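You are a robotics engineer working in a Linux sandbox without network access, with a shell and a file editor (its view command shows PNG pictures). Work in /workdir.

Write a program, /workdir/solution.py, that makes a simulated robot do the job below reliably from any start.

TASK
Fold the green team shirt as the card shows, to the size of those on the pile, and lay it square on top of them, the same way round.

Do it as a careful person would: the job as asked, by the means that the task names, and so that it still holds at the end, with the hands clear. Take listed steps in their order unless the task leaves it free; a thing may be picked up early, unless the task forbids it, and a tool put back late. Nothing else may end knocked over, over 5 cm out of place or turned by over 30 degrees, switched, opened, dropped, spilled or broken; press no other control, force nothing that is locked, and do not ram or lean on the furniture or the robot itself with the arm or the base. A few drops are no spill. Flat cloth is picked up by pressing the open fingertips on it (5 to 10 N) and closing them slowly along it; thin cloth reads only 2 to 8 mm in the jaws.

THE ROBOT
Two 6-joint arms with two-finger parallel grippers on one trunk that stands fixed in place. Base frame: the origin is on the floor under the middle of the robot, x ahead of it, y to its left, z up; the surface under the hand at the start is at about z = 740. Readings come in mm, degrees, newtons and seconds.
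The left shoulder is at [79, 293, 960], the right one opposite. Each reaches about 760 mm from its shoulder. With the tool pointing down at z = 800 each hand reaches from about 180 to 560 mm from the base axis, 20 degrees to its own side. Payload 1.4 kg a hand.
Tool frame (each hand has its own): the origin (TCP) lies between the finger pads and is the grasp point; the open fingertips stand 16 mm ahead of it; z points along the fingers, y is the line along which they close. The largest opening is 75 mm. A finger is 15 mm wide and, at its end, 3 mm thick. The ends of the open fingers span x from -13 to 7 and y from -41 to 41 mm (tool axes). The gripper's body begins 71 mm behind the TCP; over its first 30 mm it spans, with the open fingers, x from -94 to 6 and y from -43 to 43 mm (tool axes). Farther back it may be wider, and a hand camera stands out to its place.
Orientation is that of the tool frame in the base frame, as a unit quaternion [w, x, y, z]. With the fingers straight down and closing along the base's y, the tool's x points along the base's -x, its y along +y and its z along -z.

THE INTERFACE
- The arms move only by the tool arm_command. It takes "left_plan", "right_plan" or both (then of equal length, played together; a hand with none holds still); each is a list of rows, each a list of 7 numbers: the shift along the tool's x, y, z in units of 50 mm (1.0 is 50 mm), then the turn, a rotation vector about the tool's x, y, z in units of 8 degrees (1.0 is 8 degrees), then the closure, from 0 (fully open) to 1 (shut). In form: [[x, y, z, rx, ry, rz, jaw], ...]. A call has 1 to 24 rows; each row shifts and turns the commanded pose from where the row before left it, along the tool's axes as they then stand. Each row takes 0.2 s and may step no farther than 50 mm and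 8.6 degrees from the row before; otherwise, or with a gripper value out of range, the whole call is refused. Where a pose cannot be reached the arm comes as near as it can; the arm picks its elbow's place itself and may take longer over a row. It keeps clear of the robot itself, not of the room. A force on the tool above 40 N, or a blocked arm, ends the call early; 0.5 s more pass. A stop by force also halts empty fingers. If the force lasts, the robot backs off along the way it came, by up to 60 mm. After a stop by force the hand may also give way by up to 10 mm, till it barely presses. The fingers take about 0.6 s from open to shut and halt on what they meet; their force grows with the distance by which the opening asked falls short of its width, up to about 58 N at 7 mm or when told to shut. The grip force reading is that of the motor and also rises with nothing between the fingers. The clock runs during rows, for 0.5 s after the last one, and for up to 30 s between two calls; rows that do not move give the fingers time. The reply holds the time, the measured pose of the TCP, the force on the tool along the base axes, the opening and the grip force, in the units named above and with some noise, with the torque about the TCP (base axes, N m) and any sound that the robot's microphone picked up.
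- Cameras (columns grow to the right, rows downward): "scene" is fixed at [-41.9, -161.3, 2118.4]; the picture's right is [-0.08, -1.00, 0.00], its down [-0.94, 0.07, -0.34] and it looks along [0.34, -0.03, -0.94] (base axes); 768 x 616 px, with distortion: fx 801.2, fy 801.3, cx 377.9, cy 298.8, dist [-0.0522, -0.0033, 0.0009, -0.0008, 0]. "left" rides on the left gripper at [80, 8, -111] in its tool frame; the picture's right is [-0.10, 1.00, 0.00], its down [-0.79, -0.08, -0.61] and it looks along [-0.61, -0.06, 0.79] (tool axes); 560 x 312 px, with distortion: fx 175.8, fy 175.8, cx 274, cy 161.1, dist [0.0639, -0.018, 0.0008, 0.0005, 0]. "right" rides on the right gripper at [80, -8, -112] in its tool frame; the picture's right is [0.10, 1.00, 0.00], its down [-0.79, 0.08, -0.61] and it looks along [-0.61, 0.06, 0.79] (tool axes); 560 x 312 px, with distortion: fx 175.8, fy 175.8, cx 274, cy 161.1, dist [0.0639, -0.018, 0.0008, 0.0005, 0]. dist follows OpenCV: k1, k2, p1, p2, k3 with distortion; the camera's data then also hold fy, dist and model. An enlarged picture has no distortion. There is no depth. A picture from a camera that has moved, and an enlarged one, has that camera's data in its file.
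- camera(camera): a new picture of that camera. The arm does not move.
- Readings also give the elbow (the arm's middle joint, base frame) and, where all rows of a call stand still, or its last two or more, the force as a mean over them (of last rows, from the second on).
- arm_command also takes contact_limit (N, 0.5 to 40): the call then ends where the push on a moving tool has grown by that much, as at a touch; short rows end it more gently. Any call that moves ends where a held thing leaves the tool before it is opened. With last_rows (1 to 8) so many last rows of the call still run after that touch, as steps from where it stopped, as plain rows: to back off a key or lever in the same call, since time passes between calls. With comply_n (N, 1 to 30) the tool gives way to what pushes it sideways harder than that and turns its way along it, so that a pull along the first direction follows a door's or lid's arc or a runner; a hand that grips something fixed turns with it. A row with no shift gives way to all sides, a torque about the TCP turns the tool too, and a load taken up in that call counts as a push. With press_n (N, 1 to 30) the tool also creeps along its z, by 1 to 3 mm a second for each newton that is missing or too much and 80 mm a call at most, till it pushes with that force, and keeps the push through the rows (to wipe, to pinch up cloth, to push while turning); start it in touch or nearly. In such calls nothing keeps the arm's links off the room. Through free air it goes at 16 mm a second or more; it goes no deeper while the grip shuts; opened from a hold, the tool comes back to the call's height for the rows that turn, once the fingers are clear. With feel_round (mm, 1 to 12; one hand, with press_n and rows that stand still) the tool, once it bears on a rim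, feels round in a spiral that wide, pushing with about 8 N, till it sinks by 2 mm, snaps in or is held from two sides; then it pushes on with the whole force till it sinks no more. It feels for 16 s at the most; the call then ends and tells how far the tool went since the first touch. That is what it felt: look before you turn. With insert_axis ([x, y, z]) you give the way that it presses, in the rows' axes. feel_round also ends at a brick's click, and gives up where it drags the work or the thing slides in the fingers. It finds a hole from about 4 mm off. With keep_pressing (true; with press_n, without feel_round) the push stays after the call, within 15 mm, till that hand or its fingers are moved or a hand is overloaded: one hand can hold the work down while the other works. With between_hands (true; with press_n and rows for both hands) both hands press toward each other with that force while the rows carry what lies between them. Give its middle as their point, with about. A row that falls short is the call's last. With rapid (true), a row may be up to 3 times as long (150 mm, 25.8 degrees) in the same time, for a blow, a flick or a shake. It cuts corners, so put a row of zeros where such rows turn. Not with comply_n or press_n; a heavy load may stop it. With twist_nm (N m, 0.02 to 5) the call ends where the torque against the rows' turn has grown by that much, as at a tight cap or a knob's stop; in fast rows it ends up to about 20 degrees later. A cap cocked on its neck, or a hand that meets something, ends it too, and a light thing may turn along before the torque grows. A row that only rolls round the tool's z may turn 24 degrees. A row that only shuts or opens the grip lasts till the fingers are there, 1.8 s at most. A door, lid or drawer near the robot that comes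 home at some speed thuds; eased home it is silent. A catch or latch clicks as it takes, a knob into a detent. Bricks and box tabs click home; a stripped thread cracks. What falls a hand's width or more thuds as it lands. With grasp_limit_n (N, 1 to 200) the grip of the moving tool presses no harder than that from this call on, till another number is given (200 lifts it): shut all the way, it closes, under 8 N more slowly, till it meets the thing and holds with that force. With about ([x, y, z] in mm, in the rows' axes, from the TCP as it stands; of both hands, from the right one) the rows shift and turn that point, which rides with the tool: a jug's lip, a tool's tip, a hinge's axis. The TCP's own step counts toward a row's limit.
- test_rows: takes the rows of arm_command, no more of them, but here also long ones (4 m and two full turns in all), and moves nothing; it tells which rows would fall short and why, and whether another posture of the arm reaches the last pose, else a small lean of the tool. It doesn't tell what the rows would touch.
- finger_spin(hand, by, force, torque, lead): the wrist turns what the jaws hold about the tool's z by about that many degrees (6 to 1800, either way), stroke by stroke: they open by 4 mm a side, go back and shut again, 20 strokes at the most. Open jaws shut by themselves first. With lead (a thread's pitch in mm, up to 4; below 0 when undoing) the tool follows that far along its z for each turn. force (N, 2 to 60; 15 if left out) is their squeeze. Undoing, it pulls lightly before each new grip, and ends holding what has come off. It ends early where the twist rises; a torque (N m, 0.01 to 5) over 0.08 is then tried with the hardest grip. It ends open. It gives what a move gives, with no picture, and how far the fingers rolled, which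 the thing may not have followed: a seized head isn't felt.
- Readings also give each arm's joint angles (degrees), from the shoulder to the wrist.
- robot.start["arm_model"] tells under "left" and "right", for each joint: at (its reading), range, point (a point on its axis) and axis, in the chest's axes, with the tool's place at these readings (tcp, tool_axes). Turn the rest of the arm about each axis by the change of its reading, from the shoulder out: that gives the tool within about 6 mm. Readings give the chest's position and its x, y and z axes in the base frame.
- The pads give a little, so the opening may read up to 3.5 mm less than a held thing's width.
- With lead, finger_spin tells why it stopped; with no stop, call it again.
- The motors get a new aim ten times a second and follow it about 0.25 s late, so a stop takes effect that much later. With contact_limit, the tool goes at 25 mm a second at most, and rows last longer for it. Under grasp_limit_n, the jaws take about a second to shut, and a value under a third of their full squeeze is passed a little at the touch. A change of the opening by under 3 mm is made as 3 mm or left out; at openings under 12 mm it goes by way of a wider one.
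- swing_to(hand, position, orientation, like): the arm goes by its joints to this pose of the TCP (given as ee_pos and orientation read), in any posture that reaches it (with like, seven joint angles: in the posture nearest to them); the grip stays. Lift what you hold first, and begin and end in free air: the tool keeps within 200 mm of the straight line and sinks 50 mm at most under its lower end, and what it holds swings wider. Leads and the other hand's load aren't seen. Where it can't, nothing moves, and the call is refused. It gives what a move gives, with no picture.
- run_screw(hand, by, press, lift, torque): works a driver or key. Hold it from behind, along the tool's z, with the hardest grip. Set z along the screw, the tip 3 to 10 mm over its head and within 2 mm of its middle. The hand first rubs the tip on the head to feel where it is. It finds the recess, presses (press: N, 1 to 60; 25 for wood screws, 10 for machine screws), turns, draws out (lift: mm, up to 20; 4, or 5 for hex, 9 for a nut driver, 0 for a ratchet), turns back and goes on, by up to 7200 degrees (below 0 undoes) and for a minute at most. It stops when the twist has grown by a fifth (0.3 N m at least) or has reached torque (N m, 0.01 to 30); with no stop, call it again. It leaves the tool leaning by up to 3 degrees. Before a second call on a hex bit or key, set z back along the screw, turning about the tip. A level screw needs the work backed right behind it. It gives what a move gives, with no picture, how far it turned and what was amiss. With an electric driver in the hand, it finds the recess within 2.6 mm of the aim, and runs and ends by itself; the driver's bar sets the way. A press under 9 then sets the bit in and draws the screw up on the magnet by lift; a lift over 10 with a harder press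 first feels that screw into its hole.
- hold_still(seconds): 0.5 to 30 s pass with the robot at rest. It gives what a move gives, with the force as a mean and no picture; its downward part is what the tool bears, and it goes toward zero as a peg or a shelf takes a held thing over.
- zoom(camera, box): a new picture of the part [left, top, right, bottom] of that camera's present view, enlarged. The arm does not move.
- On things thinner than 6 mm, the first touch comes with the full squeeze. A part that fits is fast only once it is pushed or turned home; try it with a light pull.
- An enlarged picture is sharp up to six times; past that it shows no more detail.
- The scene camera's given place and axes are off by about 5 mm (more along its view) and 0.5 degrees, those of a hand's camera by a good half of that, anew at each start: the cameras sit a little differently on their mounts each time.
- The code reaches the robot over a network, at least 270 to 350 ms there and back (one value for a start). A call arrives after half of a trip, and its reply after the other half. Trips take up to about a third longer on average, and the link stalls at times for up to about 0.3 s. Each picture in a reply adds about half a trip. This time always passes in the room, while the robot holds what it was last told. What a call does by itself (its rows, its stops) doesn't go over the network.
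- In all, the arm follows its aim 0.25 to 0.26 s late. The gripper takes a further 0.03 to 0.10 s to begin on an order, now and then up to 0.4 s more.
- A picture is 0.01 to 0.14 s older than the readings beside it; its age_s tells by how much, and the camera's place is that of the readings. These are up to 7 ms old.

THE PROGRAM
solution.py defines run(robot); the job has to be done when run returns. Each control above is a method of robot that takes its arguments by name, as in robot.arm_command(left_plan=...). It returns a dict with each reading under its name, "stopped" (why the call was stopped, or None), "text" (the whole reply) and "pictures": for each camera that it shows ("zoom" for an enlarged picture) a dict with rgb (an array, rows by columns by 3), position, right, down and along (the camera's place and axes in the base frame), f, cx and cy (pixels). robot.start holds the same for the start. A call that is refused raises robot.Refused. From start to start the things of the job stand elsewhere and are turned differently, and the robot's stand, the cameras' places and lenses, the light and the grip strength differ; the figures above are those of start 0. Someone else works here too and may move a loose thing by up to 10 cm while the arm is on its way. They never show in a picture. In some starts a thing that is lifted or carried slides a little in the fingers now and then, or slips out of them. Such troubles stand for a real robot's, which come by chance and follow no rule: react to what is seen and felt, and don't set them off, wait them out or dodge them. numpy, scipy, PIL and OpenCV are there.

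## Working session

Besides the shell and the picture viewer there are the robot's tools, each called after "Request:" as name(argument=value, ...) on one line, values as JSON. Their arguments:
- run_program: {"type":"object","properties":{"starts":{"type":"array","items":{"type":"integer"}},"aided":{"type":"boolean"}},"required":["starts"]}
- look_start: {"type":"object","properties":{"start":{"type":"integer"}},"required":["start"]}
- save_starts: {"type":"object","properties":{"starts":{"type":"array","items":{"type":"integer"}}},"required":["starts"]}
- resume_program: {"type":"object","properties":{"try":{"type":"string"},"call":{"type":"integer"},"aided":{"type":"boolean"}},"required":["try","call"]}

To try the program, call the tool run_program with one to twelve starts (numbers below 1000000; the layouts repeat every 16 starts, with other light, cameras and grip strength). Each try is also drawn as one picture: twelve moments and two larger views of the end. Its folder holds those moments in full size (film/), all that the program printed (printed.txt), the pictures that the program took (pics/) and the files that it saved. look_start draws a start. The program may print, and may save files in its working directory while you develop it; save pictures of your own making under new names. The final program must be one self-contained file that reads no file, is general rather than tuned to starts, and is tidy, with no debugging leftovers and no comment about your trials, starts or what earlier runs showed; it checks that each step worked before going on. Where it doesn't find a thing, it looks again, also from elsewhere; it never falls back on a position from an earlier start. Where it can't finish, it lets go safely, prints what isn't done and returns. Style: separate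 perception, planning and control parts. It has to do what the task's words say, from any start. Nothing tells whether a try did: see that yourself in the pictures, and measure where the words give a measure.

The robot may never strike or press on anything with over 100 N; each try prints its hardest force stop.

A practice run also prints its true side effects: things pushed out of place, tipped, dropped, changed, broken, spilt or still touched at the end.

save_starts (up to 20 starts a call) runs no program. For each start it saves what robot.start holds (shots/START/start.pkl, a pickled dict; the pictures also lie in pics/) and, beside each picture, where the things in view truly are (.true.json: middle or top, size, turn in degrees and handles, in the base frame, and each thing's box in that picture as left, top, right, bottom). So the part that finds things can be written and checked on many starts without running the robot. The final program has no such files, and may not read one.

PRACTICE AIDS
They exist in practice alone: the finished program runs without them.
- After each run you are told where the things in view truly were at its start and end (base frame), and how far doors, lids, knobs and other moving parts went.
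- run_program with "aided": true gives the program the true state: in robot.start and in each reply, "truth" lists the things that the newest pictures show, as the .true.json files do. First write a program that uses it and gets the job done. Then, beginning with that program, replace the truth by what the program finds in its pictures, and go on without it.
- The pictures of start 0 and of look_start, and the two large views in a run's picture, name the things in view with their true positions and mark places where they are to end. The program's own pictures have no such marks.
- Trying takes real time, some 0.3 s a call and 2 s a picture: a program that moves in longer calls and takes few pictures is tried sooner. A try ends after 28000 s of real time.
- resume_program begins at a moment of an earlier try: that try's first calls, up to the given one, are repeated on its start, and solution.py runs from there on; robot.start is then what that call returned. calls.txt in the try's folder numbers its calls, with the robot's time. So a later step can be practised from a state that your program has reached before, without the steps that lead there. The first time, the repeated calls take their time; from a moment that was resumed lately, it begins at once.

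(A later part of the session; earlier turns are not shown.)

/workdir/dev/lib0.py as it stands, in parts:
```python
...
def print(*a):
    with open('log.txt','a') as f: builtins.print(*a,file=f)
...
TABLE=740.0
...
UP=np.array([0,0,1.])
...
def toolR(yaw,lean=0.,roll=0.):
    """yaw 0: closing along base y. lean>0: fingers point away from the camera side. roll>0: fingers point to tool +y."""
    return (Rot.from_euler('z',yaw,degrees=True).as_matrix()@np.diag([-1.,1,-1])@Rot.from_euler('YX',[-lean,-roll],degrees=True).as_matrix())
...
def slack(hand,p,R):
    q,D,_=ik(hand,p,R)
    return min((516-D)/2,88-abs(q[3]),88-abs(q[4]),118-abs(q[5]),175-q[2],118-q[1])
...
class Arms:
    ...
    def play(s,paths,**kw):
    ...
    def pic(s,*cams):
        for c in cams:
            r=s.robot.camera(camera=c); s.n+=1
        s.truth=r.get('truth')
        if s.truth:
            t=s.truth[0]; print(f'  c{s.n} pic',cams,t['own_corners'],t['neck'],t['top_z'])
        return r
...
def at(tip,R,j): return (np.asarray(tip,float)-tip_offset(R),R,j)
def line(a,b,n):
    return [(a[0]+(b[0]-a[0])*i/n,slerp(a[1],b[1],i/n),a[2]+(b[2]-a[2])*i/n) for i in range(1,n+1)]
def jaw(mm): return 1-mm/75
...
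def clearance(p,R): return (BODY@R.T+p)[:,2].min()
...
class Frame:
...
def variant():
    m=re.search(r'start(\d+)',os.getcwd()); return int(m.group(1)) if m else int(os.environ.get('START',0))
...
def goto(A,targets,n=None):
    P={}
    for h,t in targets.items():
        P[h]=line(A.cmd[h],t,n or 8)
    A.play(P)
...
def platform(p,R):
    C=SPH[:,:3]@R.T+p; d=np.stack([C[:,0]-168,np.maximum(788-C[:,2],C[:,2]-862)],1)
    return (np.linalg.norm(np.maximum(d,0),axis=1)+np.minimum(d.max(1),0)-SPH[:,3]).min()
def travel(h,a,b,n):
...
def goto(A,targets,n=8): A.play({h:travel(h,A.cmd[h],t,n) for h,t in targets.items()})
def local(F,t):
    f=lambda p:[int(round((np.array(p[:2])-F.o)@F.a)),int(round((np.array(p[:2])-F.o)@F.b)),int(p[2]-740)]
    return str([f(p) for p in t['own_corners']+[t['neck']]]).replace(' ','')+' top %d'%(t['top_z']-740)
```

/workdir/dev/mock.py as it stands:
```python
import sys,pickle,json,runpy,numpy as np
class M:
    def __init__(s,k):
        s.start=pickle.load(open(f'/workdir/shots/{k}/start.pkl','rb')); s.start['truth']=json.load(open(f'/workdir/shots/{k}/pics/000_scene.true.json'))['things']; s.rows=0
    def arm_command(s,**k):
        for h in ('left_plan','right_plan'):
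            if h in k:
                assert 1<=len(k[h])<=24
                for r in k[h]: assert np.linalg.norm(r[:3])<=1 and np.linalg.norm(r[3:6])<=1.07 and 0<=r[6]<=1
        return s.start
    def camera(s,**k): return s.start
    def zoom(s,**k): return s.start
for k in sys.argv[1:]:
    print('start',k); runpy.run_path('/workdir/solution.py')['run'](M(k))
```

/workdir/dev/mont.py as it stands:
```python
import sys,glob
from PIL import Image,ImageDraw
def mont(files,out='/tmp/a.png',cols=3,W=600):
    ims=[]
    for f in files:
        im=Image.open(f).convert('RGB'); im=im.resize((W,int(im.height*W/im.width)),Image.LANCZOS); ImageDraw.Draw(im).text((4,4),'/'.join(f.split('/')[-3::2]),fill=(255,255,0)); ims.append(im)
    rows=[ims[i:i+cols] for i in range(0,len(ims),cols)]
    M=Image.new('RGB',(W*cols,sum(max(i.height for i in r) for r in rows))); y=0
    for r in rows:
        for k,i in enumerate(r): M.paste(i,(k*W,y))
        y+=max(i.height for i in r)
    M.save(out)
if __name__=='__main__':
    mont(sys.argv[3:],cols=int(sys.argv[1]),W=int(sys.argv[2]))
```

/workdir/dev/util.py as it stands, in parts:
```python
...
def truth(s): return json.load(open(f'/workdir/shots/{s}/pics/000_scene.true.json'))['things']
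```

```bash
cd /workdir/dev; cat > e5.py <<'E'
PARK={'left':(np.array([300,480,980.]),toolR(20,10),0.),'right':(np.array([300,-480,980.]),toolR(-20,10),0.)}
SIDE={'left':1,'right':-1}
def clamp(A,F,lean,g,op,press=8):
    h='right'; R=toolR(F.yaw,lean); u=40 if lean<-20 else 100; side=-1; v=180-g
    pin=lambda z,o: at(F.P(u,side*(v+o/2),z),R,jaw(o))
    print('slack',slack(h,*pin(0,op)[:2]),slack(h,*pin(110,0)[:2]),clearance(*pin(0,op)[:2]),platform(*pin(0,op)[:2]))
    look=at(F.P(120,60,120),toolR(F.yaw-60,20,20),0.); print(slack('left',*look[:2]))
    A.play({h:travel(h,A.cmd[h],pin(70,op),10)+line(pin(70,op),pin(20,op),3),'left':travel('left',A.cmd['left'],look,13)})
    A.play({h:line(pin(20,op),pin(-press,op),3)+line(pin(-press,op),pin(-press,0),6)+[pin(-press,0)]*2}); builtins.print('op',A.r['right_opening'],A.r['right_ft_force'])
    A.pic('left')
    A.play({h:line(pin(0,0),pin(130,0),6)}); A.pic('left','right','scene')
def push(A,F,pile,mode):
    h='right'; yaw=(pile['yaw']+90+180)%360-180; a=np.array([np.cos(np.radians(yaw)),np.sin(np.radians(yaw)),0]); b=np.cross(UP,a); c=np.array([*pile['centre'][:2],740.])
    show=lambda: (A.pic('scene'),builtins.print([(t['centre'],t['yaw']) for t in A.truth if 'folded' in t['name']],A.r['right_ft_force']))
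    if mode==0:
        R=toolR(yaw-90,-5); q=lambda d,z: at(c+b*d+UP*z,R,0.)
        A.play({h:travel(h,A.cmd[h],q(-150,150),10)+line(q(-150,150),q(-150,8),6)})
        A.play({h:line(q(-150,8),q(-10,8),12)}); show()
        A.play({h:line(q(-10,8),q(-40,8),2)+line(q(-40,8),q(-40,150),5)}); show()
    else:
        R=toolR(yaw,0); q=lambda d,z,t=0: at(c+b*d+UP*z,toolR(yaw+t,0),0.)
        A.play({h:travel(h,A.cmd[h],q(0,150),10)+line(q(0,150),q(0,62-12*mode),8)}); show()
        A.play({h:line(q(0,62-12*mode),q(80,62-12*mode),12)}); show()
        A.play({h:line(q(80,62-12*mode),q(80,62-12*mode,-30),8)}); show()
def slide(A,F,dx,dy,dyaw,press,pts):
    G=lambda s: (F.o+s*np.array([dx,dy]),np.radians(F.yaw+dyaw*s))
    def P(h,s,z):
        o,t=G(s); u,v=pts[h]; p=o+u*np.array([np.cos(t),np.sin(t)])+v*np.array([-np.sin(t),np.cos(t)])
        return at([*p,TABLE+z],toolR(np.degrees(t)+(10 if h=='right' else -10),5),0.)
    print([(h,round(slack(h,*P(h,s,0)[:2]))) for h in pts for s in (0,1)])
    A.play({h:travel(h,A.cmd[h],P(h,0,70),10)+line(P(h,0,70),P(h,0,20),3) for h in pts})
    n=int(max(6,np.hypot(dx,dy)/18))
    A.play({h:line(P(h,0,20),P(h,0,-press),3)+[P(h,0,-press)]+[P(h,i/n,-press) for i in range(1,n+1)]+[P(h,1,-press)]+line(P(h,1,-press),P(h,1,100),4) for h in pts})
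    A.pic('scene'); H=Frame(A.truth[0]); builtins.print('moved',np.round(H.o-F.o),round(H.yaw-F.yaw,1),'want',dx,dy,dyaw,local(H,A.truth[0]))
def run(robot):
    k=variant(); A=Arms(robot); F=Frame(robot.start['truth'][0]); pile=max([t for t in robot.start['truth'] if 'folded' in t['name']],key=lambda t:t['centre'][2])
    n=k//16
    if k%16==3: clamp(A,F,*[(-46,30,45),(-46,45,65),(-38,45,65),(0,45,65)][n])
    if k%16==11:
        if n<3: goto(A,PARK); push(A,F,pile,n)
        else: slide(A,F,10,90,0,10,{'left':(170,130),'right':(170,-110)})
    if k%16==9: slide(A,F,-50,-150,11,[10,16][n],{'left':(200,110),'right':(100,-130)})
    if k%16==14: slide(A,F,-40,-100,-9,10,[{'left':(200,110),'right':(140,-130)},{'right':(200,-100)}][n])
E
cat lib0.py e5.py > ../solution.py; rm -f log.txt; for k in 3 19 35 51 9 14 30 59; do START=$k python3 mock.py $((k%16)) >/dev/null 2>&1; done; grep -v '^  c' log.txt
```

```text
slack 2.971023403003997 -11.98915465617489 742.168754402502 113.71124560052908
52.03552909791806
slack 2.573531488093451 -13.355962547790242 742.168754402502 113.43670976548756
52.03552909791806
slack 13.600869752901986 -3.9045517450206404 758.6883560624065 105.21034987123045
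52.03552909791806
slack 52.36790749122224 29.723935278934782 827.0 70.24489114849584
52.03552909791806
[('left', 34), ('left', 51), ('right', 27), ('right', 57)]
[('left', 51), ('left', 49), ('right', 11), ('right', 55)]
[('right', -23), ('right', 38)]
[('left', 52), ('left', 58), ('right', 60), ('right', 53)]
```

```bash
cd /workdir/dev; sed -i "s/A.play({h:line(pin(0,0),pin(130,0),6)})/A.play({h:travel(h,pin(0,0),(pin(130,0)[0]+[-25,0,0],R,1.),6)})/; s/{'right':(200,-100)}/{'right':(140,-130)}/" e5.py; cat lib0.py e5.py > ../solution.py; START=3 python3 mock.py 3 | tail -1
```

```text
op 74.9 [0.1, -0.3, 0.2]
```

Request:
run_program(starts=[3,19,35,51,11,27,43,59,9,25,14,30], aided=true)

```text
start 3: the program ran to its end; ended at 10 s after 7 calls; force stops 0; side effects: uniforme is still touched; picture: runs/007_start3/film.png
truly, at the start (base frame, mm): green team shirt middle [498.0, 71.0, 742.0], its own corners (two of the hem, then the upper outer ends) [[249.0, -127.0, 742.0], [228.0, 238.0, 743.0], [609.0, 352.0, 743.0], [641.0, -196.0, 743.0]], the middle of its top edge [722.0, 83.0, 742.0], 100% lying open; folded team shirt middle [461.0, -420.0, 792.0], turned -102.0 degrees
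truly, at the end (base frame, mm): green team shirt middle [462.0, 40.0, 761.0], its own corners (two of the hem, then the upper outer ends) [[250.0, -115.0, 838.0], [205.0, 169.0, 742.0], [586.0, 310.0, 742.0], [523.0, -210.0, 742.0]], the middle of its top edge [674.0, 38.0, 742.0], 86% lying open; folded team shirt middle [461.0, -420.0, 792.0], turned -102.0 degrees; folded team shirt middle [462.0, -435.0, 771.0], turned -101.0 degrees; folded team shirt middle [468.0, -429.0, 750.0], turned -104.0 degrees
short/stop at call 1
op 0.7 [-0.2, -2.2, 7.9]

start 19: the program ran to its end; ended at 10 s after 7 calls; force stops 0; side effects: uniforme is still touched; picture: runs/007_start19/film.png
truly, at the start (base frame, mm): green team shirt middle [498.0, 71.0, 742.0], its own corners (two of the hem, then the upper outer ends) [[249.0, -127.0, 742.0], [228.0, 238.0, 743.0], [609.0, 352.0, 743.0], [641.0, -196.0, 743.0]], the middle of its top edge [722.0, 83.0, 742.0], 100% lying open; folded team shirt middle [461.0, -420.0, 792.0], turned -102.0 degrees; folded team shirt middle [462.0, -435.0, 771.0], turned -101.0 degrees; folded team shirt middle [468.0, -429.0, 750.0], turned -104.0 degrees
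truly, at the end (base frame, mm): green team shirt middle [461.0, 46.0, 763.0], its own corners (two of the hem, then the upper outer ends) [[259.0, -104.0, 831.0], [206.0, 170.0, 743.0], [589.0, 314.0, 742.0], [513.0, -201.0, 742.0]], the middle of its top edge [675.0, 40.0, 742.0], 84% lying open; folded team shirt middle [461.0, -420.0, 792.0], turned -102.0 degrees; folded team shirt middle [462.0, -435.0, 771.0], turned -101.0 degrees; folded team shirt middle [468.0, -429.0, 750.0], turned -104.0 degrees
short/stop at call 1
op 0.6 [2.4, -2.1, 7.3]

start 35: the program crashed; ended at 0 s after 0 calls; force stops 0; side effects: none; picture: runs/007_start35/film.png
truly, at the start (base frame, mm): green team shirt middle [498.0, 71.0, 742.0], its own corners (two of the hem, then the upper outer ends) [[249.0, -126.0, 742.0], [228.0, 238.0, 743.0], [609.0, 352.0, 743.0], [641.0, -196.0, 743.0]], the middle of its top edge [722.0, 84.0, 742.0], 100% lying open
truly, at the end (base frame, mm): green team shirt middle [498.0, 71.0, 742.0], its own corners (two of the hem, then the upper outer ends) [[249.0, -126.0, 742.0], [228.0, 238.0, 743.0], [609.0, 352.0, 743.0], [641.0, -196.0, 743.0]], the middle of its top edge [722.0, 84.0, 742.0], 100% lying open
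Traceback (most recent call last):
  File "solution.py", line 170, in run
    k=variant(); A=Arms(robot); F=Frame(robot.start['truth'][0]); pile=max([t for t in robot.start['truth'] if 'folded' in t['name']],key=lambda t:t['centre'][2])
                                                                       ~~~^^^^^^^^^^^^^^^^^^^^^^^^^^^^^^^^^^^^^^^^^^^^^^^^^^^^^^^^^^^^^^^^^^^^^^^^^^^^^^^^^^^^^^^^
ValueError: max() iterable argument is empty

start 51: the program ran to its end; ended at 11 s after 7 calls; force stops 0; side effects: uniforme is still touched; picture: runs/007_start51/film.png
truly, at the start (base frame, mm): green team shirt middle [498.0, 71.0, 742.0], its own corners (two of the hem, then the upper outer ends) [[249.0, -127.0, 742.0], [228.0, 238.0, 743.0], [609.0, 352.0, 743.0], [641.0, -196.0, 743.0]], the middle of its top edge [722.0, 83.0, 742.0], 100% lying open; folded team shirt middle [461.0, -420.0, 792.0], turned -102.0 degrees; folded team shirt middle [462.0, -435.0, 771.0], turned -101.0 degrees; folded team shirt middle [468.0, -429.0, 750.0], turned -104.0 degrees
truly, at the end (base frame, mm): green team shirt middle [456.0, 40.0, 759.0], its own corners (two of the hem, then the upper outer ends) [[288.0, -140.0, 842.0], [201.0, 174.0, 742.0], [580.0, 313.0, 742.0], [536.0, -223.0, 742.0]], the middle of its top edge [666.0, 37.0, 742.0], 88% lying open; folded team shirt middle [461.0, -420.0, 792.0], turned -102.0 degrees; folded team shirt middle [462.0, -435.0, 771.0], turned -101.0 degrees; folded team shirt middle [468.0, -429.0, 750.0], turned -104.0 degrees
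op 4.2 [0.8, -1.4, 5.0]

start 11: the program ran to its end; ended at 12 s after 6 calls; force stops 0; side effects: none; picture: runs/007_start11/film.png
truly, at the start (base frame, mm): green team shirt middle [460.0, -67.0, 742.0], its own corners (two of the hem, then the upper outer ends) [[199.0, -248.0, 742.0], [201.0, 117.0, 743.0], [588.0, 207.0, 743.0], [585.0, -342.0, 743.0]], the middle of its top edge [684.0, -68.0, 742.0], 100% lying open; folded team shirt middle [393.0, -559.0, 792.0], turned -62.0 degrees; folded team shirt middle [399.0, -564.0, 771.0], turned -61.0 degrees; folded team shirt middle [401.0, -556.0, 750.0], turned -64.0 degrees
truly, at the end (base frame, mm): green team shirt middle [460.0, -67.0, 742.0], its own corners (two of the hem, then the upper outer ends) [[199.0, -248.0, 742.0], [201.0, 117.0, 743.0], [588.0, 207.0, 743.0], [585.0, -342.0, 743.0]], the middle of its top edge [684.0, -68.0, 742.0], 100% lying open; folded team shirt middle [391.0, -554.0, 792.0], turned -64.0 degrees; folded team shirt middle [397.0, -560.0, 771.0], turned -62.0 degrees; folded team shirt middle [400.0, -552.0, 750.0], turned -65.0 degrees; folding card middle [689.0, -567.0, 873.0], turned -85.0 degrees
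short/stop at call 2
short/stop at call 3
[([393.0, -559.0, 792.0], -62.0), ([399.0, -564.0, 771.0], -61.0), ([401.0, -556.0, 750.0], -64.0)] [-0.1, 0.4, -0.2]
short/stop at call 5
[([391.0, -554.0, 792.0], -64.0), ([397.0, -560.0, 771.0], -62.0), ([400.0, -552.0, 750.0], -65.0)] [7.5, -6.9, 0.3]

start 27: the program ran to its end; ended at 16 s after 7 calls; force stops 0; side effects: uniforme pile was pushed out of place; uniforme pile is still touched; picture: runs/007_start27/film.png
truly, at the start (base frame, mm): green team shirt middle [460.0, -67.0, 742.0], its own corners (two of the hem, then the upper outer ends) [[199.0, -248.0, 742.0], [201.0, 117.0, 743.0], [588.0, 207.0, 743.0], [585.0, -342.0, 743.0]], the middle of its top edge [684.0, -68.0, 742.0], 100% lying open; folded team shirt middle [393.0, -559.0, 792.0], turned -62.0 degrees; folded team shirt middle [399.0, -564.0, 771.0], turned -61.0 degrees; folded team shirt middle [401.0, -556.0, 750.0], turned -64.0 degrees
truly, at the end (base frame, mm): green team shirt middle [460.0, -67.0, 742.0], its own corners (two of the hem, then the upper outer ends) [[199.0, -248.0, 742.0], [201.0, 117.0, 743.0], [588.0, 207.0, 743.0], [585.0, -342.0, 743.0]], the middle of its top edge [684.0, -68.0, 742.0], 100% lying open; folded team shirt middle [366.0, -498.0, 790.0], turned -67.0 degrees; folded team shirt middle [372.0, -505.0, 771.0], turned -65.0 degrees; folded team shirt middle [375.0, -498.0, 750.0], turned -68.0 degrees; folding card middle [689.0, -567.0, 873.0], turned -85.0 degrees
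[([393.0, -559.0, 791.0], -62.0), ([399.0, -564.0, 771.0], -61.0), ([401.0, -556.0, 750.0], -64.0)] [0.8, 0.2, 6.4]
[([367.0, -509.0, 790.0], -64.0), ([374.0, -515.0, 771.0], -63.0), ([376.0, -508.0, 750.0], -65.0)] [3.3, -3.3, 5.2]
[([366.0, -498.0, 790.0], -67.0), ([372.0, -505.0, 771.0], -65.0), ([375.0, -498.0, 750.0], -68.0)] [-3.2, -0.8, 5.2]

start 43: the program ran to its end; ended at 16 s after 7 calls; force stops 0; side effects: uniforme pile was pushed out of place; uniforme pile is still touched; picture: runs/007_start43/film.png
truly, at the start (base frame, mm): green team shirt middle [460.0, -67.0, 742.0], its own corners (two of the hem, then the upper outer ends) [[199.0, -248.0, 742.0], [201.0, 117.0, 743.0], [588.0, 207.0, 743.0], [585.0, -342.0, 743.0]], the middle of its top edge [684.0, -68.0, 742.0], 100% lying open; folded team shirt middle [393.0, -559.0, 792.0], turned -62.0 degrees; folded team shirt middle [399.0, -564.0, 771.0], turned -61.0 degrees; folded team shirt middle [401.0, -556.0, 750.0], turned -64.0 degrees
truly, at the end (base frame, mm): green team shirt middle [460.0, -67.0, 742.0], its own corners (two of the hem, then the upper outer ends) [[199.0, -248.0, 742.0], [201.0, 117.0, 743.0], [588.0, 207.0, 743.0], [585.0, -342.0, 743.0]], the middle of its top edge [684.0, -68.0, 742.0], 100% lying open; folded team shirt middle [373.0, -508.0, 789.0], turned -67.0 degrees; folded team shirt middle [380.0, -516.0, 771.0], turned -66.0 degrees; folded team shirt middle [383.0, -508.0, 750.0], turned -68.0 degrees; folding card middle [689.0, -567.0, 873.0], turned -85.0 degrees
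[([393.0, -559.0, 789.0], -62.0), ([399.0, -564.0, 771.0], -61.0), ([401.0, -556.0, 750.0], -64.0)] [1.7, 0.3, 9.2]
[([378.0, -521.0, 789.0], -62.0), ([384.0, -528.0, 771.0], -61.0), ([387.0, -520.0, 750.0], -64.0)] [2.9, -4.7, 8.9]
[([373.0, -508.0, 789.0], -67.0), ([380.0, -516.0, 771.0], -66.0), ([383.0, -508.0, 750.0], -68.0)] [-2.2, -4.4, 10.0]

start 59: the program ran to its end; ended at 8 s after 3 calls; force stops 0; side effects: none; picture: runs/007_start59/film.png
truly, at the start (base frame, mm): green team shirt middle [460.0, -67.0, 742.0], its own corners (two of the hem, then the upper outer ends) [[199.0, -248.0, 742.0], [201.0, 117.0, 743.0], [588.0, 207.0, 743.0], [585.0, -342.0, 743.0]], the middle of its top edge [684.0, -68.0, 742.0], 100% lying open; folded team shirt middle [393.0, -559.0, 792.0], turned -62.0 degrees; folded team shirt middle [399.0, -564.0, 771.0], turned -61.0 degrees; folded team shirt middle [401.0, -556.0, 750.0], turned -64.0 degrees
truly, at the end (base frame, mm): green team shirt middle [467.0, 5.0, 742.0], its own corners (two of the hem, then the upper outer ends) [[214.0, -164.0, 742.0], [221.0, 200.0, 742.0], [615.0, 268.0, 741.0], [561.0, -277.0, 742.0]], the middle of its top edge [685.0, -14.0, 742.0], 100% lying open
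moved [18. 84.] -3.6 want 10 90 0 [[9,-182,2],[-9,182,2],[379,277,1],[363,-271,2],[469,0,2]] top 19

start 9: the program ran to its end; ended at 8 s after 3 calls; force stops 0; side effects: none; picture: runs/007_start9/film.png
truly, at the start (base frame, mm): green team shirt middle [540.0, 155.0, 742.0], its own corners (two of the hem, then the upper outer ends) [[249.0, 27.0, 742.0], [321.0, 385.0, 743.0], [718.0, 399.0, 743.0], [610.0, -139.0, 743.0]], the middle of its top edge [759.0, 111.0, 742.0], 100% lying open; folded team shirt middle [418.0, -345.0, 792.0], turned -89.0 degrees; folded team shirt middle [424.0, -350.0, 771.0], turned -88.0 degrees; folded team shirt middle [426.0, -346.0, 750.0], turned -91.0 degrees
truly, at the end (base frame, mm): green team shirt middle [501.0, 66.0, 742.0], its own corners (two of the hem, then the upper outer ends) [[239.0, -109.0, 742.0], [255.0, 255.0, 742.0], [625.0, 338.0, 742.0], [624.0, -208.0, 742.0]], the middle of its top edge [725.0, 64.0, 742.0], 100% lying open; folded team shirt middle [418.0, -345.0, 792.0], turned -89.0 degrees; folded team shirt middle [424.0, -350.0, 771.0], turned -88.0 degrees; folded team shirt middle [426.0, -346.0, 750.0], turned -91.0 degrees
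moved [ -38. -133.] 10.3 want -50 -150 11 [[-5,-182,2],[5,182,2],[373,272,2],[382,-274,2],[478,0,2]] top 9

start 25: the program ran to its end; ended at 8 s after 3 calls; force stops 0; side effects: none; picture: runs/007_start25/film.png
truly, at the start (base frame, mm): green team shirt middle [540.0, 155.0, 742.0], its own corners (two of the hem, then the upper outer ends) [[249.0, 27.0, 742.0], [321.0, 385.0, 743.0], [718.0, 399.0, 743.0], [610.0, -139.0, 743.0]], the middle of its top edge [759.0, 111.0, 742.0], 100% lying open; folded team shirt middle [418.0, -345.0, 792.0], turned -89.0 degrees; folded team shirt middle [424.0, -350.0, 771.0], turned -88.0 degrees; folded team shirt middle [426.0, -346.0, 750.0], turned -91.0 degrees
truly, at the end (base frame, mm): green team shirt middle [510.0, 72.0, 742.0], its own corners (two of the hem, then the upper outer ends) [[245.0, -97.0, 742.0], [280.0, 266.0, 742.0], [628.0, 342.0, 742.0], [630.0, -201.0, 742.0]], the middle of its top edge [732.0, 71.0, 742.0], 100% lying open; folded team shirt middle [418.0, -345.0, 792.0], turned -89.0 degrees; folded team shirt middle [424.0, -350.0, 771.0], turned -88.0 degrees; folded team shirt middle [426.0, -346.0, 750.0], turned -91.0 degrees
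moved [ -22. -122.] 9.7 want -50 -150 11 [[-12,-182,2],[12,182,2],[358,268,2],[376,-275,2],[470,0,2]] top 24

start 14: the program ran to its end; ended at 8 s after 3 calls; force stops 0; side effects: none; picture: runs/007_start14/film.png
truly, at the start (base frame, mm): green team shirt middle [530.0, 168.0, 742.0], its own corners (two of the hem, then the upper outer ends) [[302.0, -53.0, 742.0], [245.0, 307.0, 743.0], [613.0, 458.0, 743.0], [698.0, -84.0, 743.0]], the middle of its top edge [751.0, 202.0, 742.0], 100% lying open; folded team shirt middle [439.0, -268.0, 792.0], turned -96.0 degrees; folded team shirt middle [441.0, -278.0, 771.0], turned -95.0 degrees; folded team shirt middle [447.0, -275.0, 750.0], turned -97.0 degrees
truly, at the end (base frame, mm): green team shirt middle [500.0, 87.0, 743.0], its own corners (two of the hem, then the upper outer ends) [[284.0, -133.0, 742.0], [254.0, 227.0, 742.0], [517.0, 360.0, 742.0], [682.0, -139.0, 741.0]], the middle of its top edge [713.0, 149.0, 742.0], 95% lying open; folded team shirt middle [439.0, -268.0, 792.0], turned -96.0 degrees; folded team shirt middle [441.0, -278.0, 771.0], turned -95.0 degrees; folded team shirt middle [447.0, -275.0, 750.0], turned -97.0 degrees
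moved [ -4. -80.] 4.0 want -40 -100 -9 [[-26,-179,2],[26,179,2],[312,250,2],[361,-274,1],[456,0,2]] top 29

start 30: the program ran to its end; ended at 8 s after 3 calls; force stops 0; side effects: none; picture: runs/007_start30/film.png
truly, at the start (base frame, mm): green team shirt middle [530.0, 167.0, 742.0], its own corners (two of the hem, then the upper outer ends) [[302.0, -53.0, 742.0], [245.0, 307.0, 743.0], [613.0, 458.0, 743.0], [698.0, -84.0, 743.0]], the middle of its top edge [751.0, 202.0, 742.0], 100% lying open; folded team shirt middle [439.0, -268.0, 792.0], turned -96.0 degrees; folded team shirt middle [441.0, -279.0, 771.0], turned -95.0 degrees; folded team shirt middle [447.0, -275.0, 750.0], turned -97.0 degrees
truly, at the end (base frame, mm): green team shirt middle [488.0, 55.0, 742.0], its own corners (two of the hem, then the upper outer ends) [[252.0, -153.0, 742.0], [215.0, 207.0, 741.0], [580.0, 342.0, 742.0], [643.0, -199.0, 752.0]], the middle of its top edge [708.0, 81.0, 742.0], 100% lying open; folded team shirt middle [439.0, -268.0, 792.0], turned -96.0 degrees; folded team shirt middle [441.0, -279.0, 771.0], turned -95.0 degrees; folded team shirt middle [447.0, -275.0, 750.0], turned -97.0 degrees
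moved [ -40. -100.] -2.4 want -40 -100 -9 [[-2,-181,2],[2,181,1],[380,274,2],[381,-271,12],[478,0,2]] top 15
```

```bash
cd /workdir; grep -h STOP runs/007_start{3,11}/log.txt | cut -c1-250; tail -qn2 runs/007_start{3,9}/log.txt | cut -c1-150; python3 dev/mont.py 4 470 $(for k in 3 19 51; do ls runs/007_start$k/pics/*.png | tail -4; done) $(for k in 9 25 14 30; do ls runs/007_start$k/pics/*scene.png | tail -1; done)
```

```text
   STOP None ['right hand out of reach, approached as far as the arm can: row 11 (row 11: joint 4 at its end (1 is at the shoulder); short by 5.0 mm and 3.0 degrees)']
   STOP None ["right hand out of reach, approached as far as the arm can: row 11 (row 11: the arm can't take that pose from this posture; short by 4.0 mm and 5.0 degrees)"]
   STOP None ["right hand out of reach, approached as far as the arm can: row 1 (row 1: the arm can't take that pose from this posture; short by 31.0 mm and 6.0 degrees)"]
   STOP None ['right hand out of reach, approached as far as the arm can: row 9 (row 9: joint 4 at its end (1 is at the shoulder); short by 7.0 mm and 0.0 degrees)']
  c4 t=8.7 rt=109 right cmd=[264. -92. 890.] err=[ 1.  -0.6 -3.3] rot=[ 0.1 -0.  -0.1] F=[7.0, 4.0, -0.9] op=0.7 g=52.4
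  c7 pic ('left', 'right', 'scene') [[250.0, -115.0, 838.0], [205.0, 169.0, 742.0], [586.0, 310.0, 742.0], [523.0, -210.0, 742.0]] [674.0, 38.0, 742.0
  c2 t=7.6 rt=108 right cmd=[335. -74. 856.] err=[-3.9 -0.8 -3.6] rot=[ 0.1  0.9 -0. ] F=[-2.3, -0.2, -3.7] op=75.0 g=0.0
  c3 pic ('scene',) [[239.0, -109.0, 742.0], [255.0, 255.0, 742.0], [625.0, 338.0, 742.0], [624.0, -208.0, 742.0]] [725.0, 64.0, 742.0] 749.0
```

View /tmp/a.png

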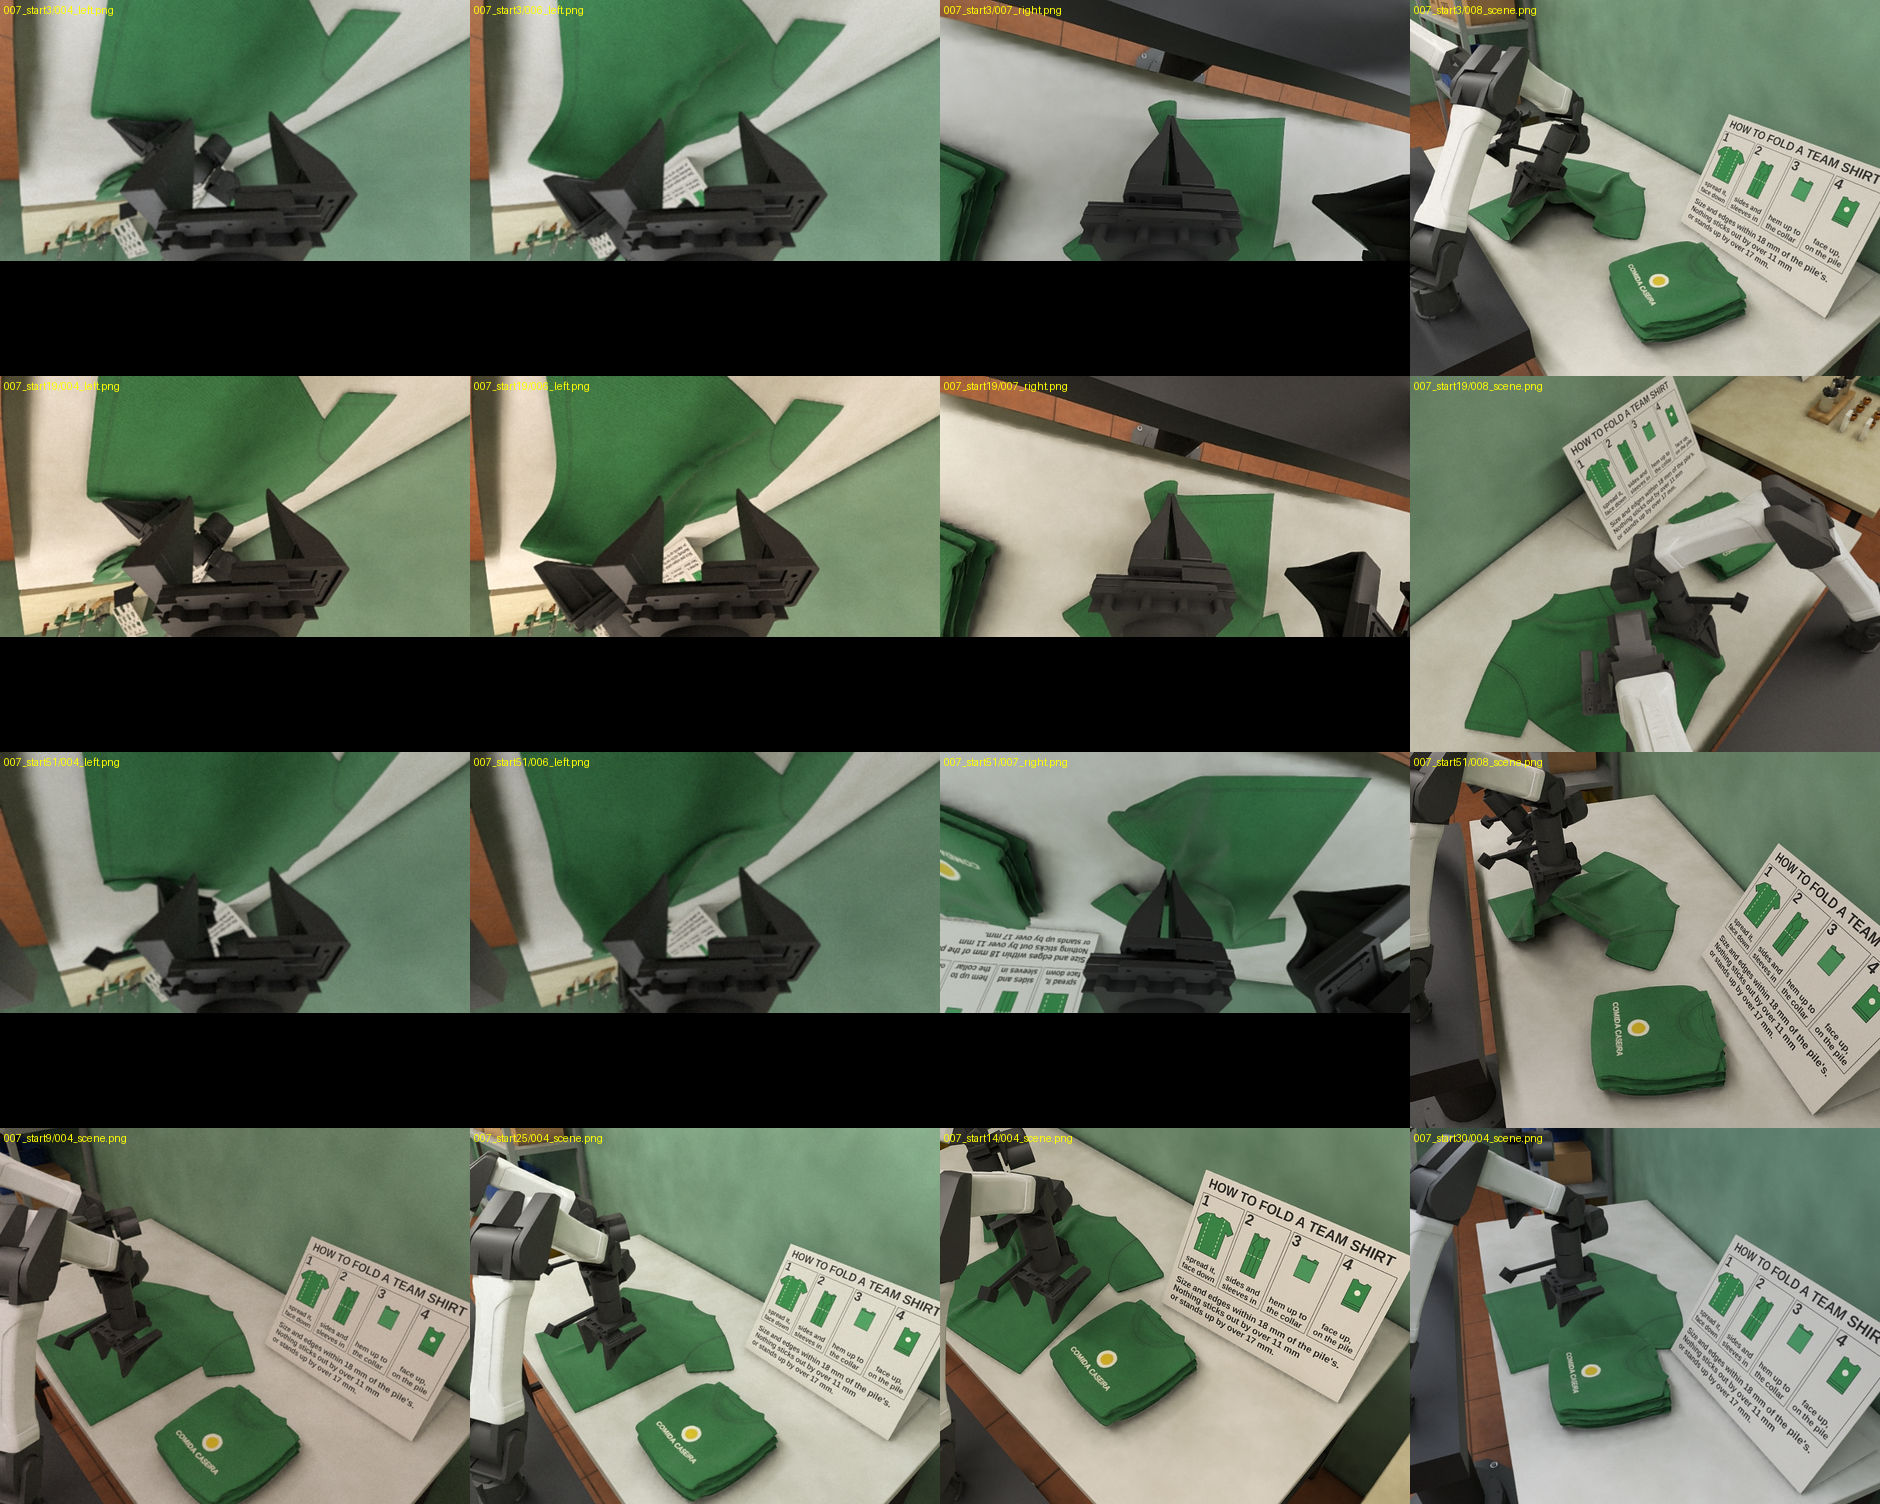

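```bash
cd /workdir; python3 - <<'E'
from PIL import Image
L=[('runs/007_start3/pics/008_scene.png',(80,200,400,440)),('runs/007_start19/pics/008_scene.png',(320,320,600,530)),('runs/007_start3/pics/006_left.png',(40,100,320,310)),('runs/007_start19/pics/004_left.png',(60,100,300,280))]
M=Image.new('RGB',(1600,1200))
for i,(f,b) in enumerate(L): M.paste(Image.open(f).crop(b).resize((800,600),Image.LANCZOS),(i%2*800,i//2*600))
M=M.point(lambda v:255*(v/255)**.7); M.save('/tmp/a.png')
E
```

```text
(no output)
```

View /tmp/a.png

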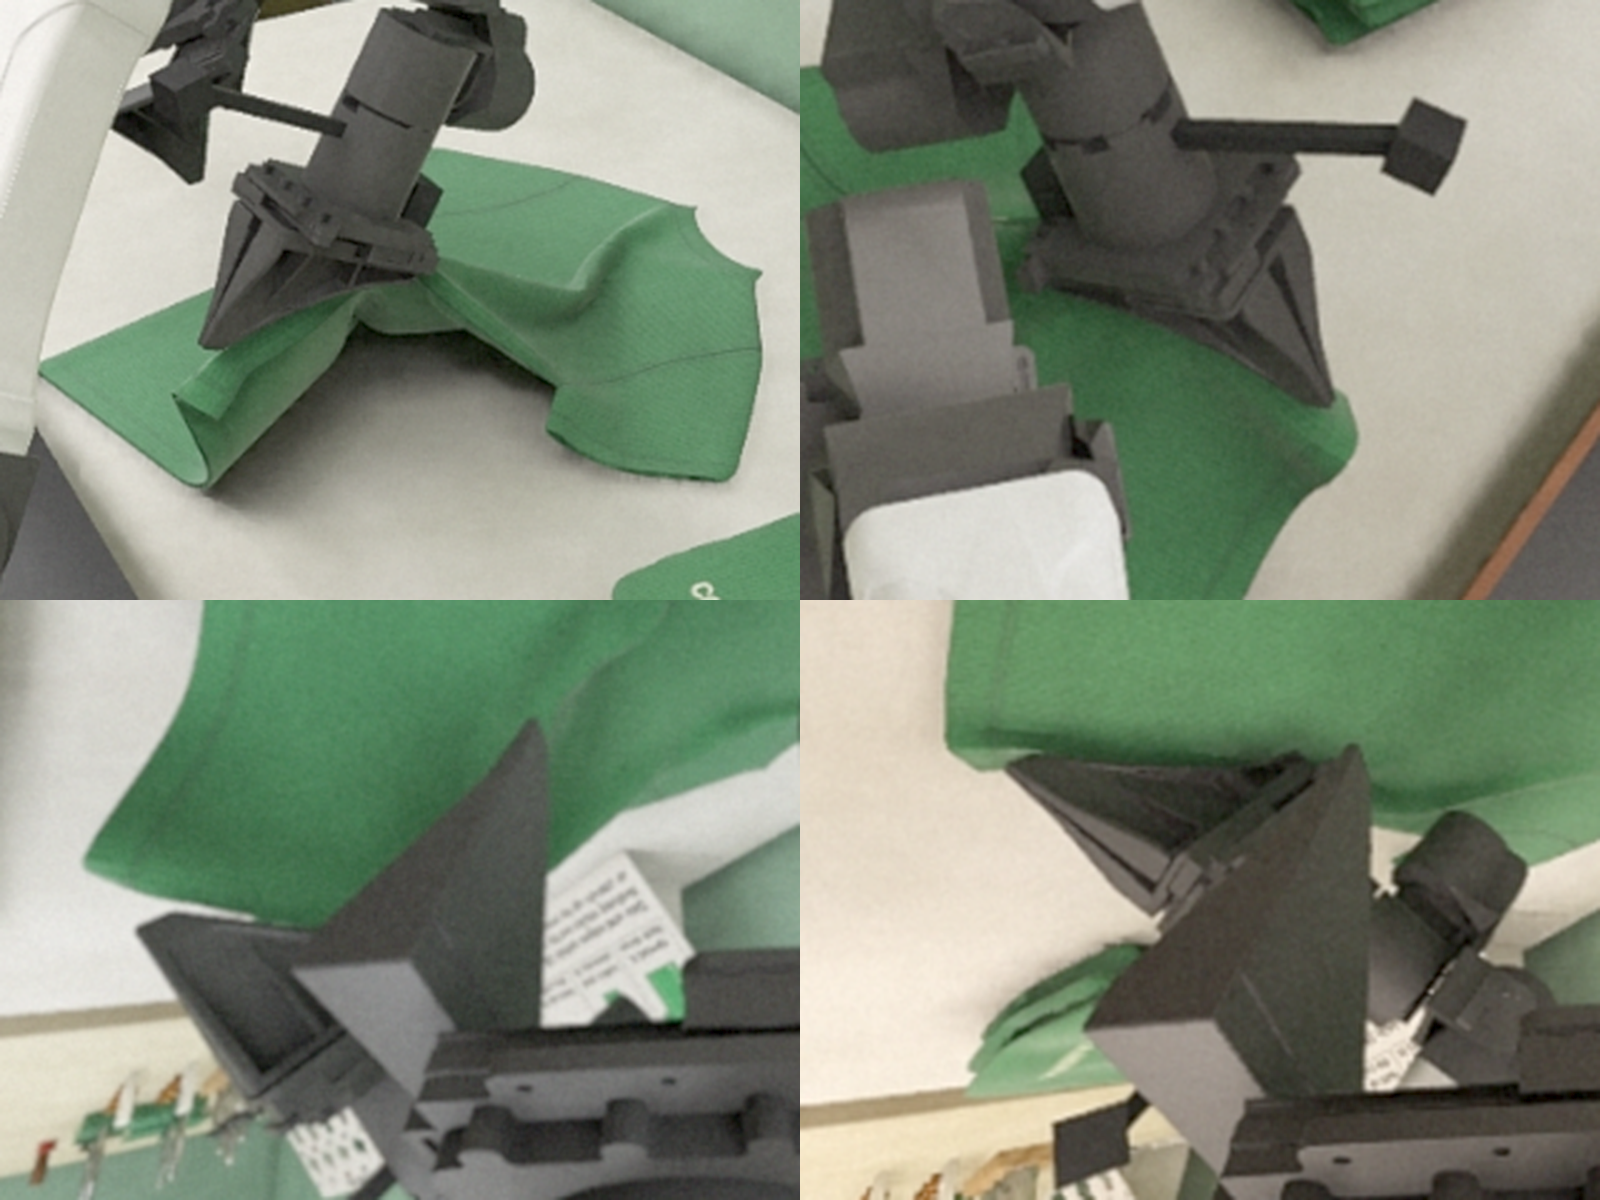

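```bash
cd /workdir/dev; cat > /tmp/l.py <<'E'
import sys; sys.path.insert(0,'/workdir/dev')
from lib0 import *; from util import *
import builtins; print=builtins.print
def clampP(mid,yaw,roll,lean=-44):
    R=toolR(yaw,lean); c=np.array([np.cos(np.radians(yaw)),np.sin(np.radians(yaw)),0])
    R=Rot.from_rotvec(c*np.radians(roll)).as_matrix()@R
    return np.asarray(mid)-R@np.array([-50,0,-25.]),R
h='right'
def best(mid,yaw,rolls,lean=-44):
    v=[(slack(h,*clampP(mid,yaw,r,lean)),r) for r in rolls]; ok=[r for s,r in v if s>3]
    return (f'{min(ok)}..{max(ok)}' if ok else f'X{max(v)[0]:.0f}').rjust(9)
for k in range(16):
    T=truth(k); P=[t for t in T if 'folded' in t['name']]
    t=max(P,key=lambda t:t['centre'][2]); c=np.array([*t['centre'][:2],802]); yaw=(t['yaw']+90+180)%360-180
    a=np.array([np.cos(np.radians(yaw)),np.sin(np.radians(yaw)),0])
    print(k,*[' |'+nm+''.join(best(c+a*u+UP*z,yaw+s,range(-60,61,5)) for u,z in ((140,235),(0,160),(-100,20))) for nm,s in (('A',-90),('B',90))])
for nm,s in (('A',90),('B',-90)):
  for x,y in ((280,0),(350,0),(280,-80),(350,-80),(280,80)):
    print(nm,x,y,[ (int(slack(h,*clampP([x,y,745],yaw+s,0))),int(max(slack(h,*clampP([x+60,y-30,1000],yaw+s,r)) for r in range(-45,46,5)))) for yaw in (-30,-15,0,15,30,45,60)])
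E
python3 /tmp/l.py
```

```text
0  |A   10..60  -15..60  -60..35  |B -60..-20   -60..5  -60..55
1  |A   35..60    5..60  -35..60  |B -60..-30   -60..5  -60..40
2  |A     X-36     X-32      X-6  |B -60..-50 -60..-60      X-5
3  |A   40..60    5..60  -30..60  |B -60..-35   -60..5  -60..35
4  |A   15..60  -10..60  -55..55  |B -60..-20   -60..5  -60..50
5  |A   10..60  -15..60  -60..30  |B -60..-20   -60..5  -60..60
6  |A   50..60   25..60  -15..60  |B -60..-10  -60..25  -45..60
7  |A    0..60  -25..60  -60..15  |B -60..-25  -60..-5  -60..55
8  |A   15..60  -15..60  -50..55  |B -60..-35 -60..-10  -60..30
9  |A   30..60    5..60  -35..60  |B -60..-15  -60..10  -60..50
10  |A   25..60    5..60  -45..60  |B -60..-10  -60..20  -30..60
11  |A     X-45     X-45     X-28  |B -60..-60      X-4     X-14
12  |A   20..60   -5..60  -60..60  |B -60..-10  -60..15  -40..60
13  |A   15..60  -10..60  -60..60  |B -60..-15  -60..10  -60..60
14  |A   20..60  -10..60  -50..55  |B -60..-35 -60..-10  -60..30
15  |A   60..60       X0  -20..60  |B  -60..10  -60..45       X3
A 280 0 [(-11, -51), (-7, -41), (0, -21), (8, 3), (21, 28), (36, 38), (39, 25)]
A 350 0 [(-24, -48), (-22, -44), (-19, -21), (2, 13), (19, 33), (38, 35), (26, 17)]
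A 280 -80 [(8, -31), (12, -20), (18, -3), (27, 20), (39, 34), (46, 35), (31, 16)]
A 350 -80 [(-3, -47), (2, -22), (11, 3), (24, 28), (39, 38), (37, 24), (16, 9)]
A 280 80 [(-25, -49), (-24, -48), (-22, -43), (-19, -20), (-8, 15), (14, 33), (35, 32)]
B 280 0 [(-55, -22), (-40, -11), (-24, 0), (-5, 12), (15, 28), (36, 36), (39, 28)]
B 350 0 [(-48, -17), (-33, -6), (-16, 4), (2, 16), (23, 34), (41, 33), (21, 13)]
B 280 -80 [(-46, -15), (-29, -3), (-10, 8), (10, 24), (31, 38), (46, 31), (39, 9)]
B 350 -80 [(-39, -10), (-22, 0), (-3, 12), (17, 28), (38, 36), (39, 28), (23, -2)]
B 280 80 [(-61, -28), (-48, -16), (-33, -5), (-16, 5), (3, 18), (24, 36), (35, 32)]
```

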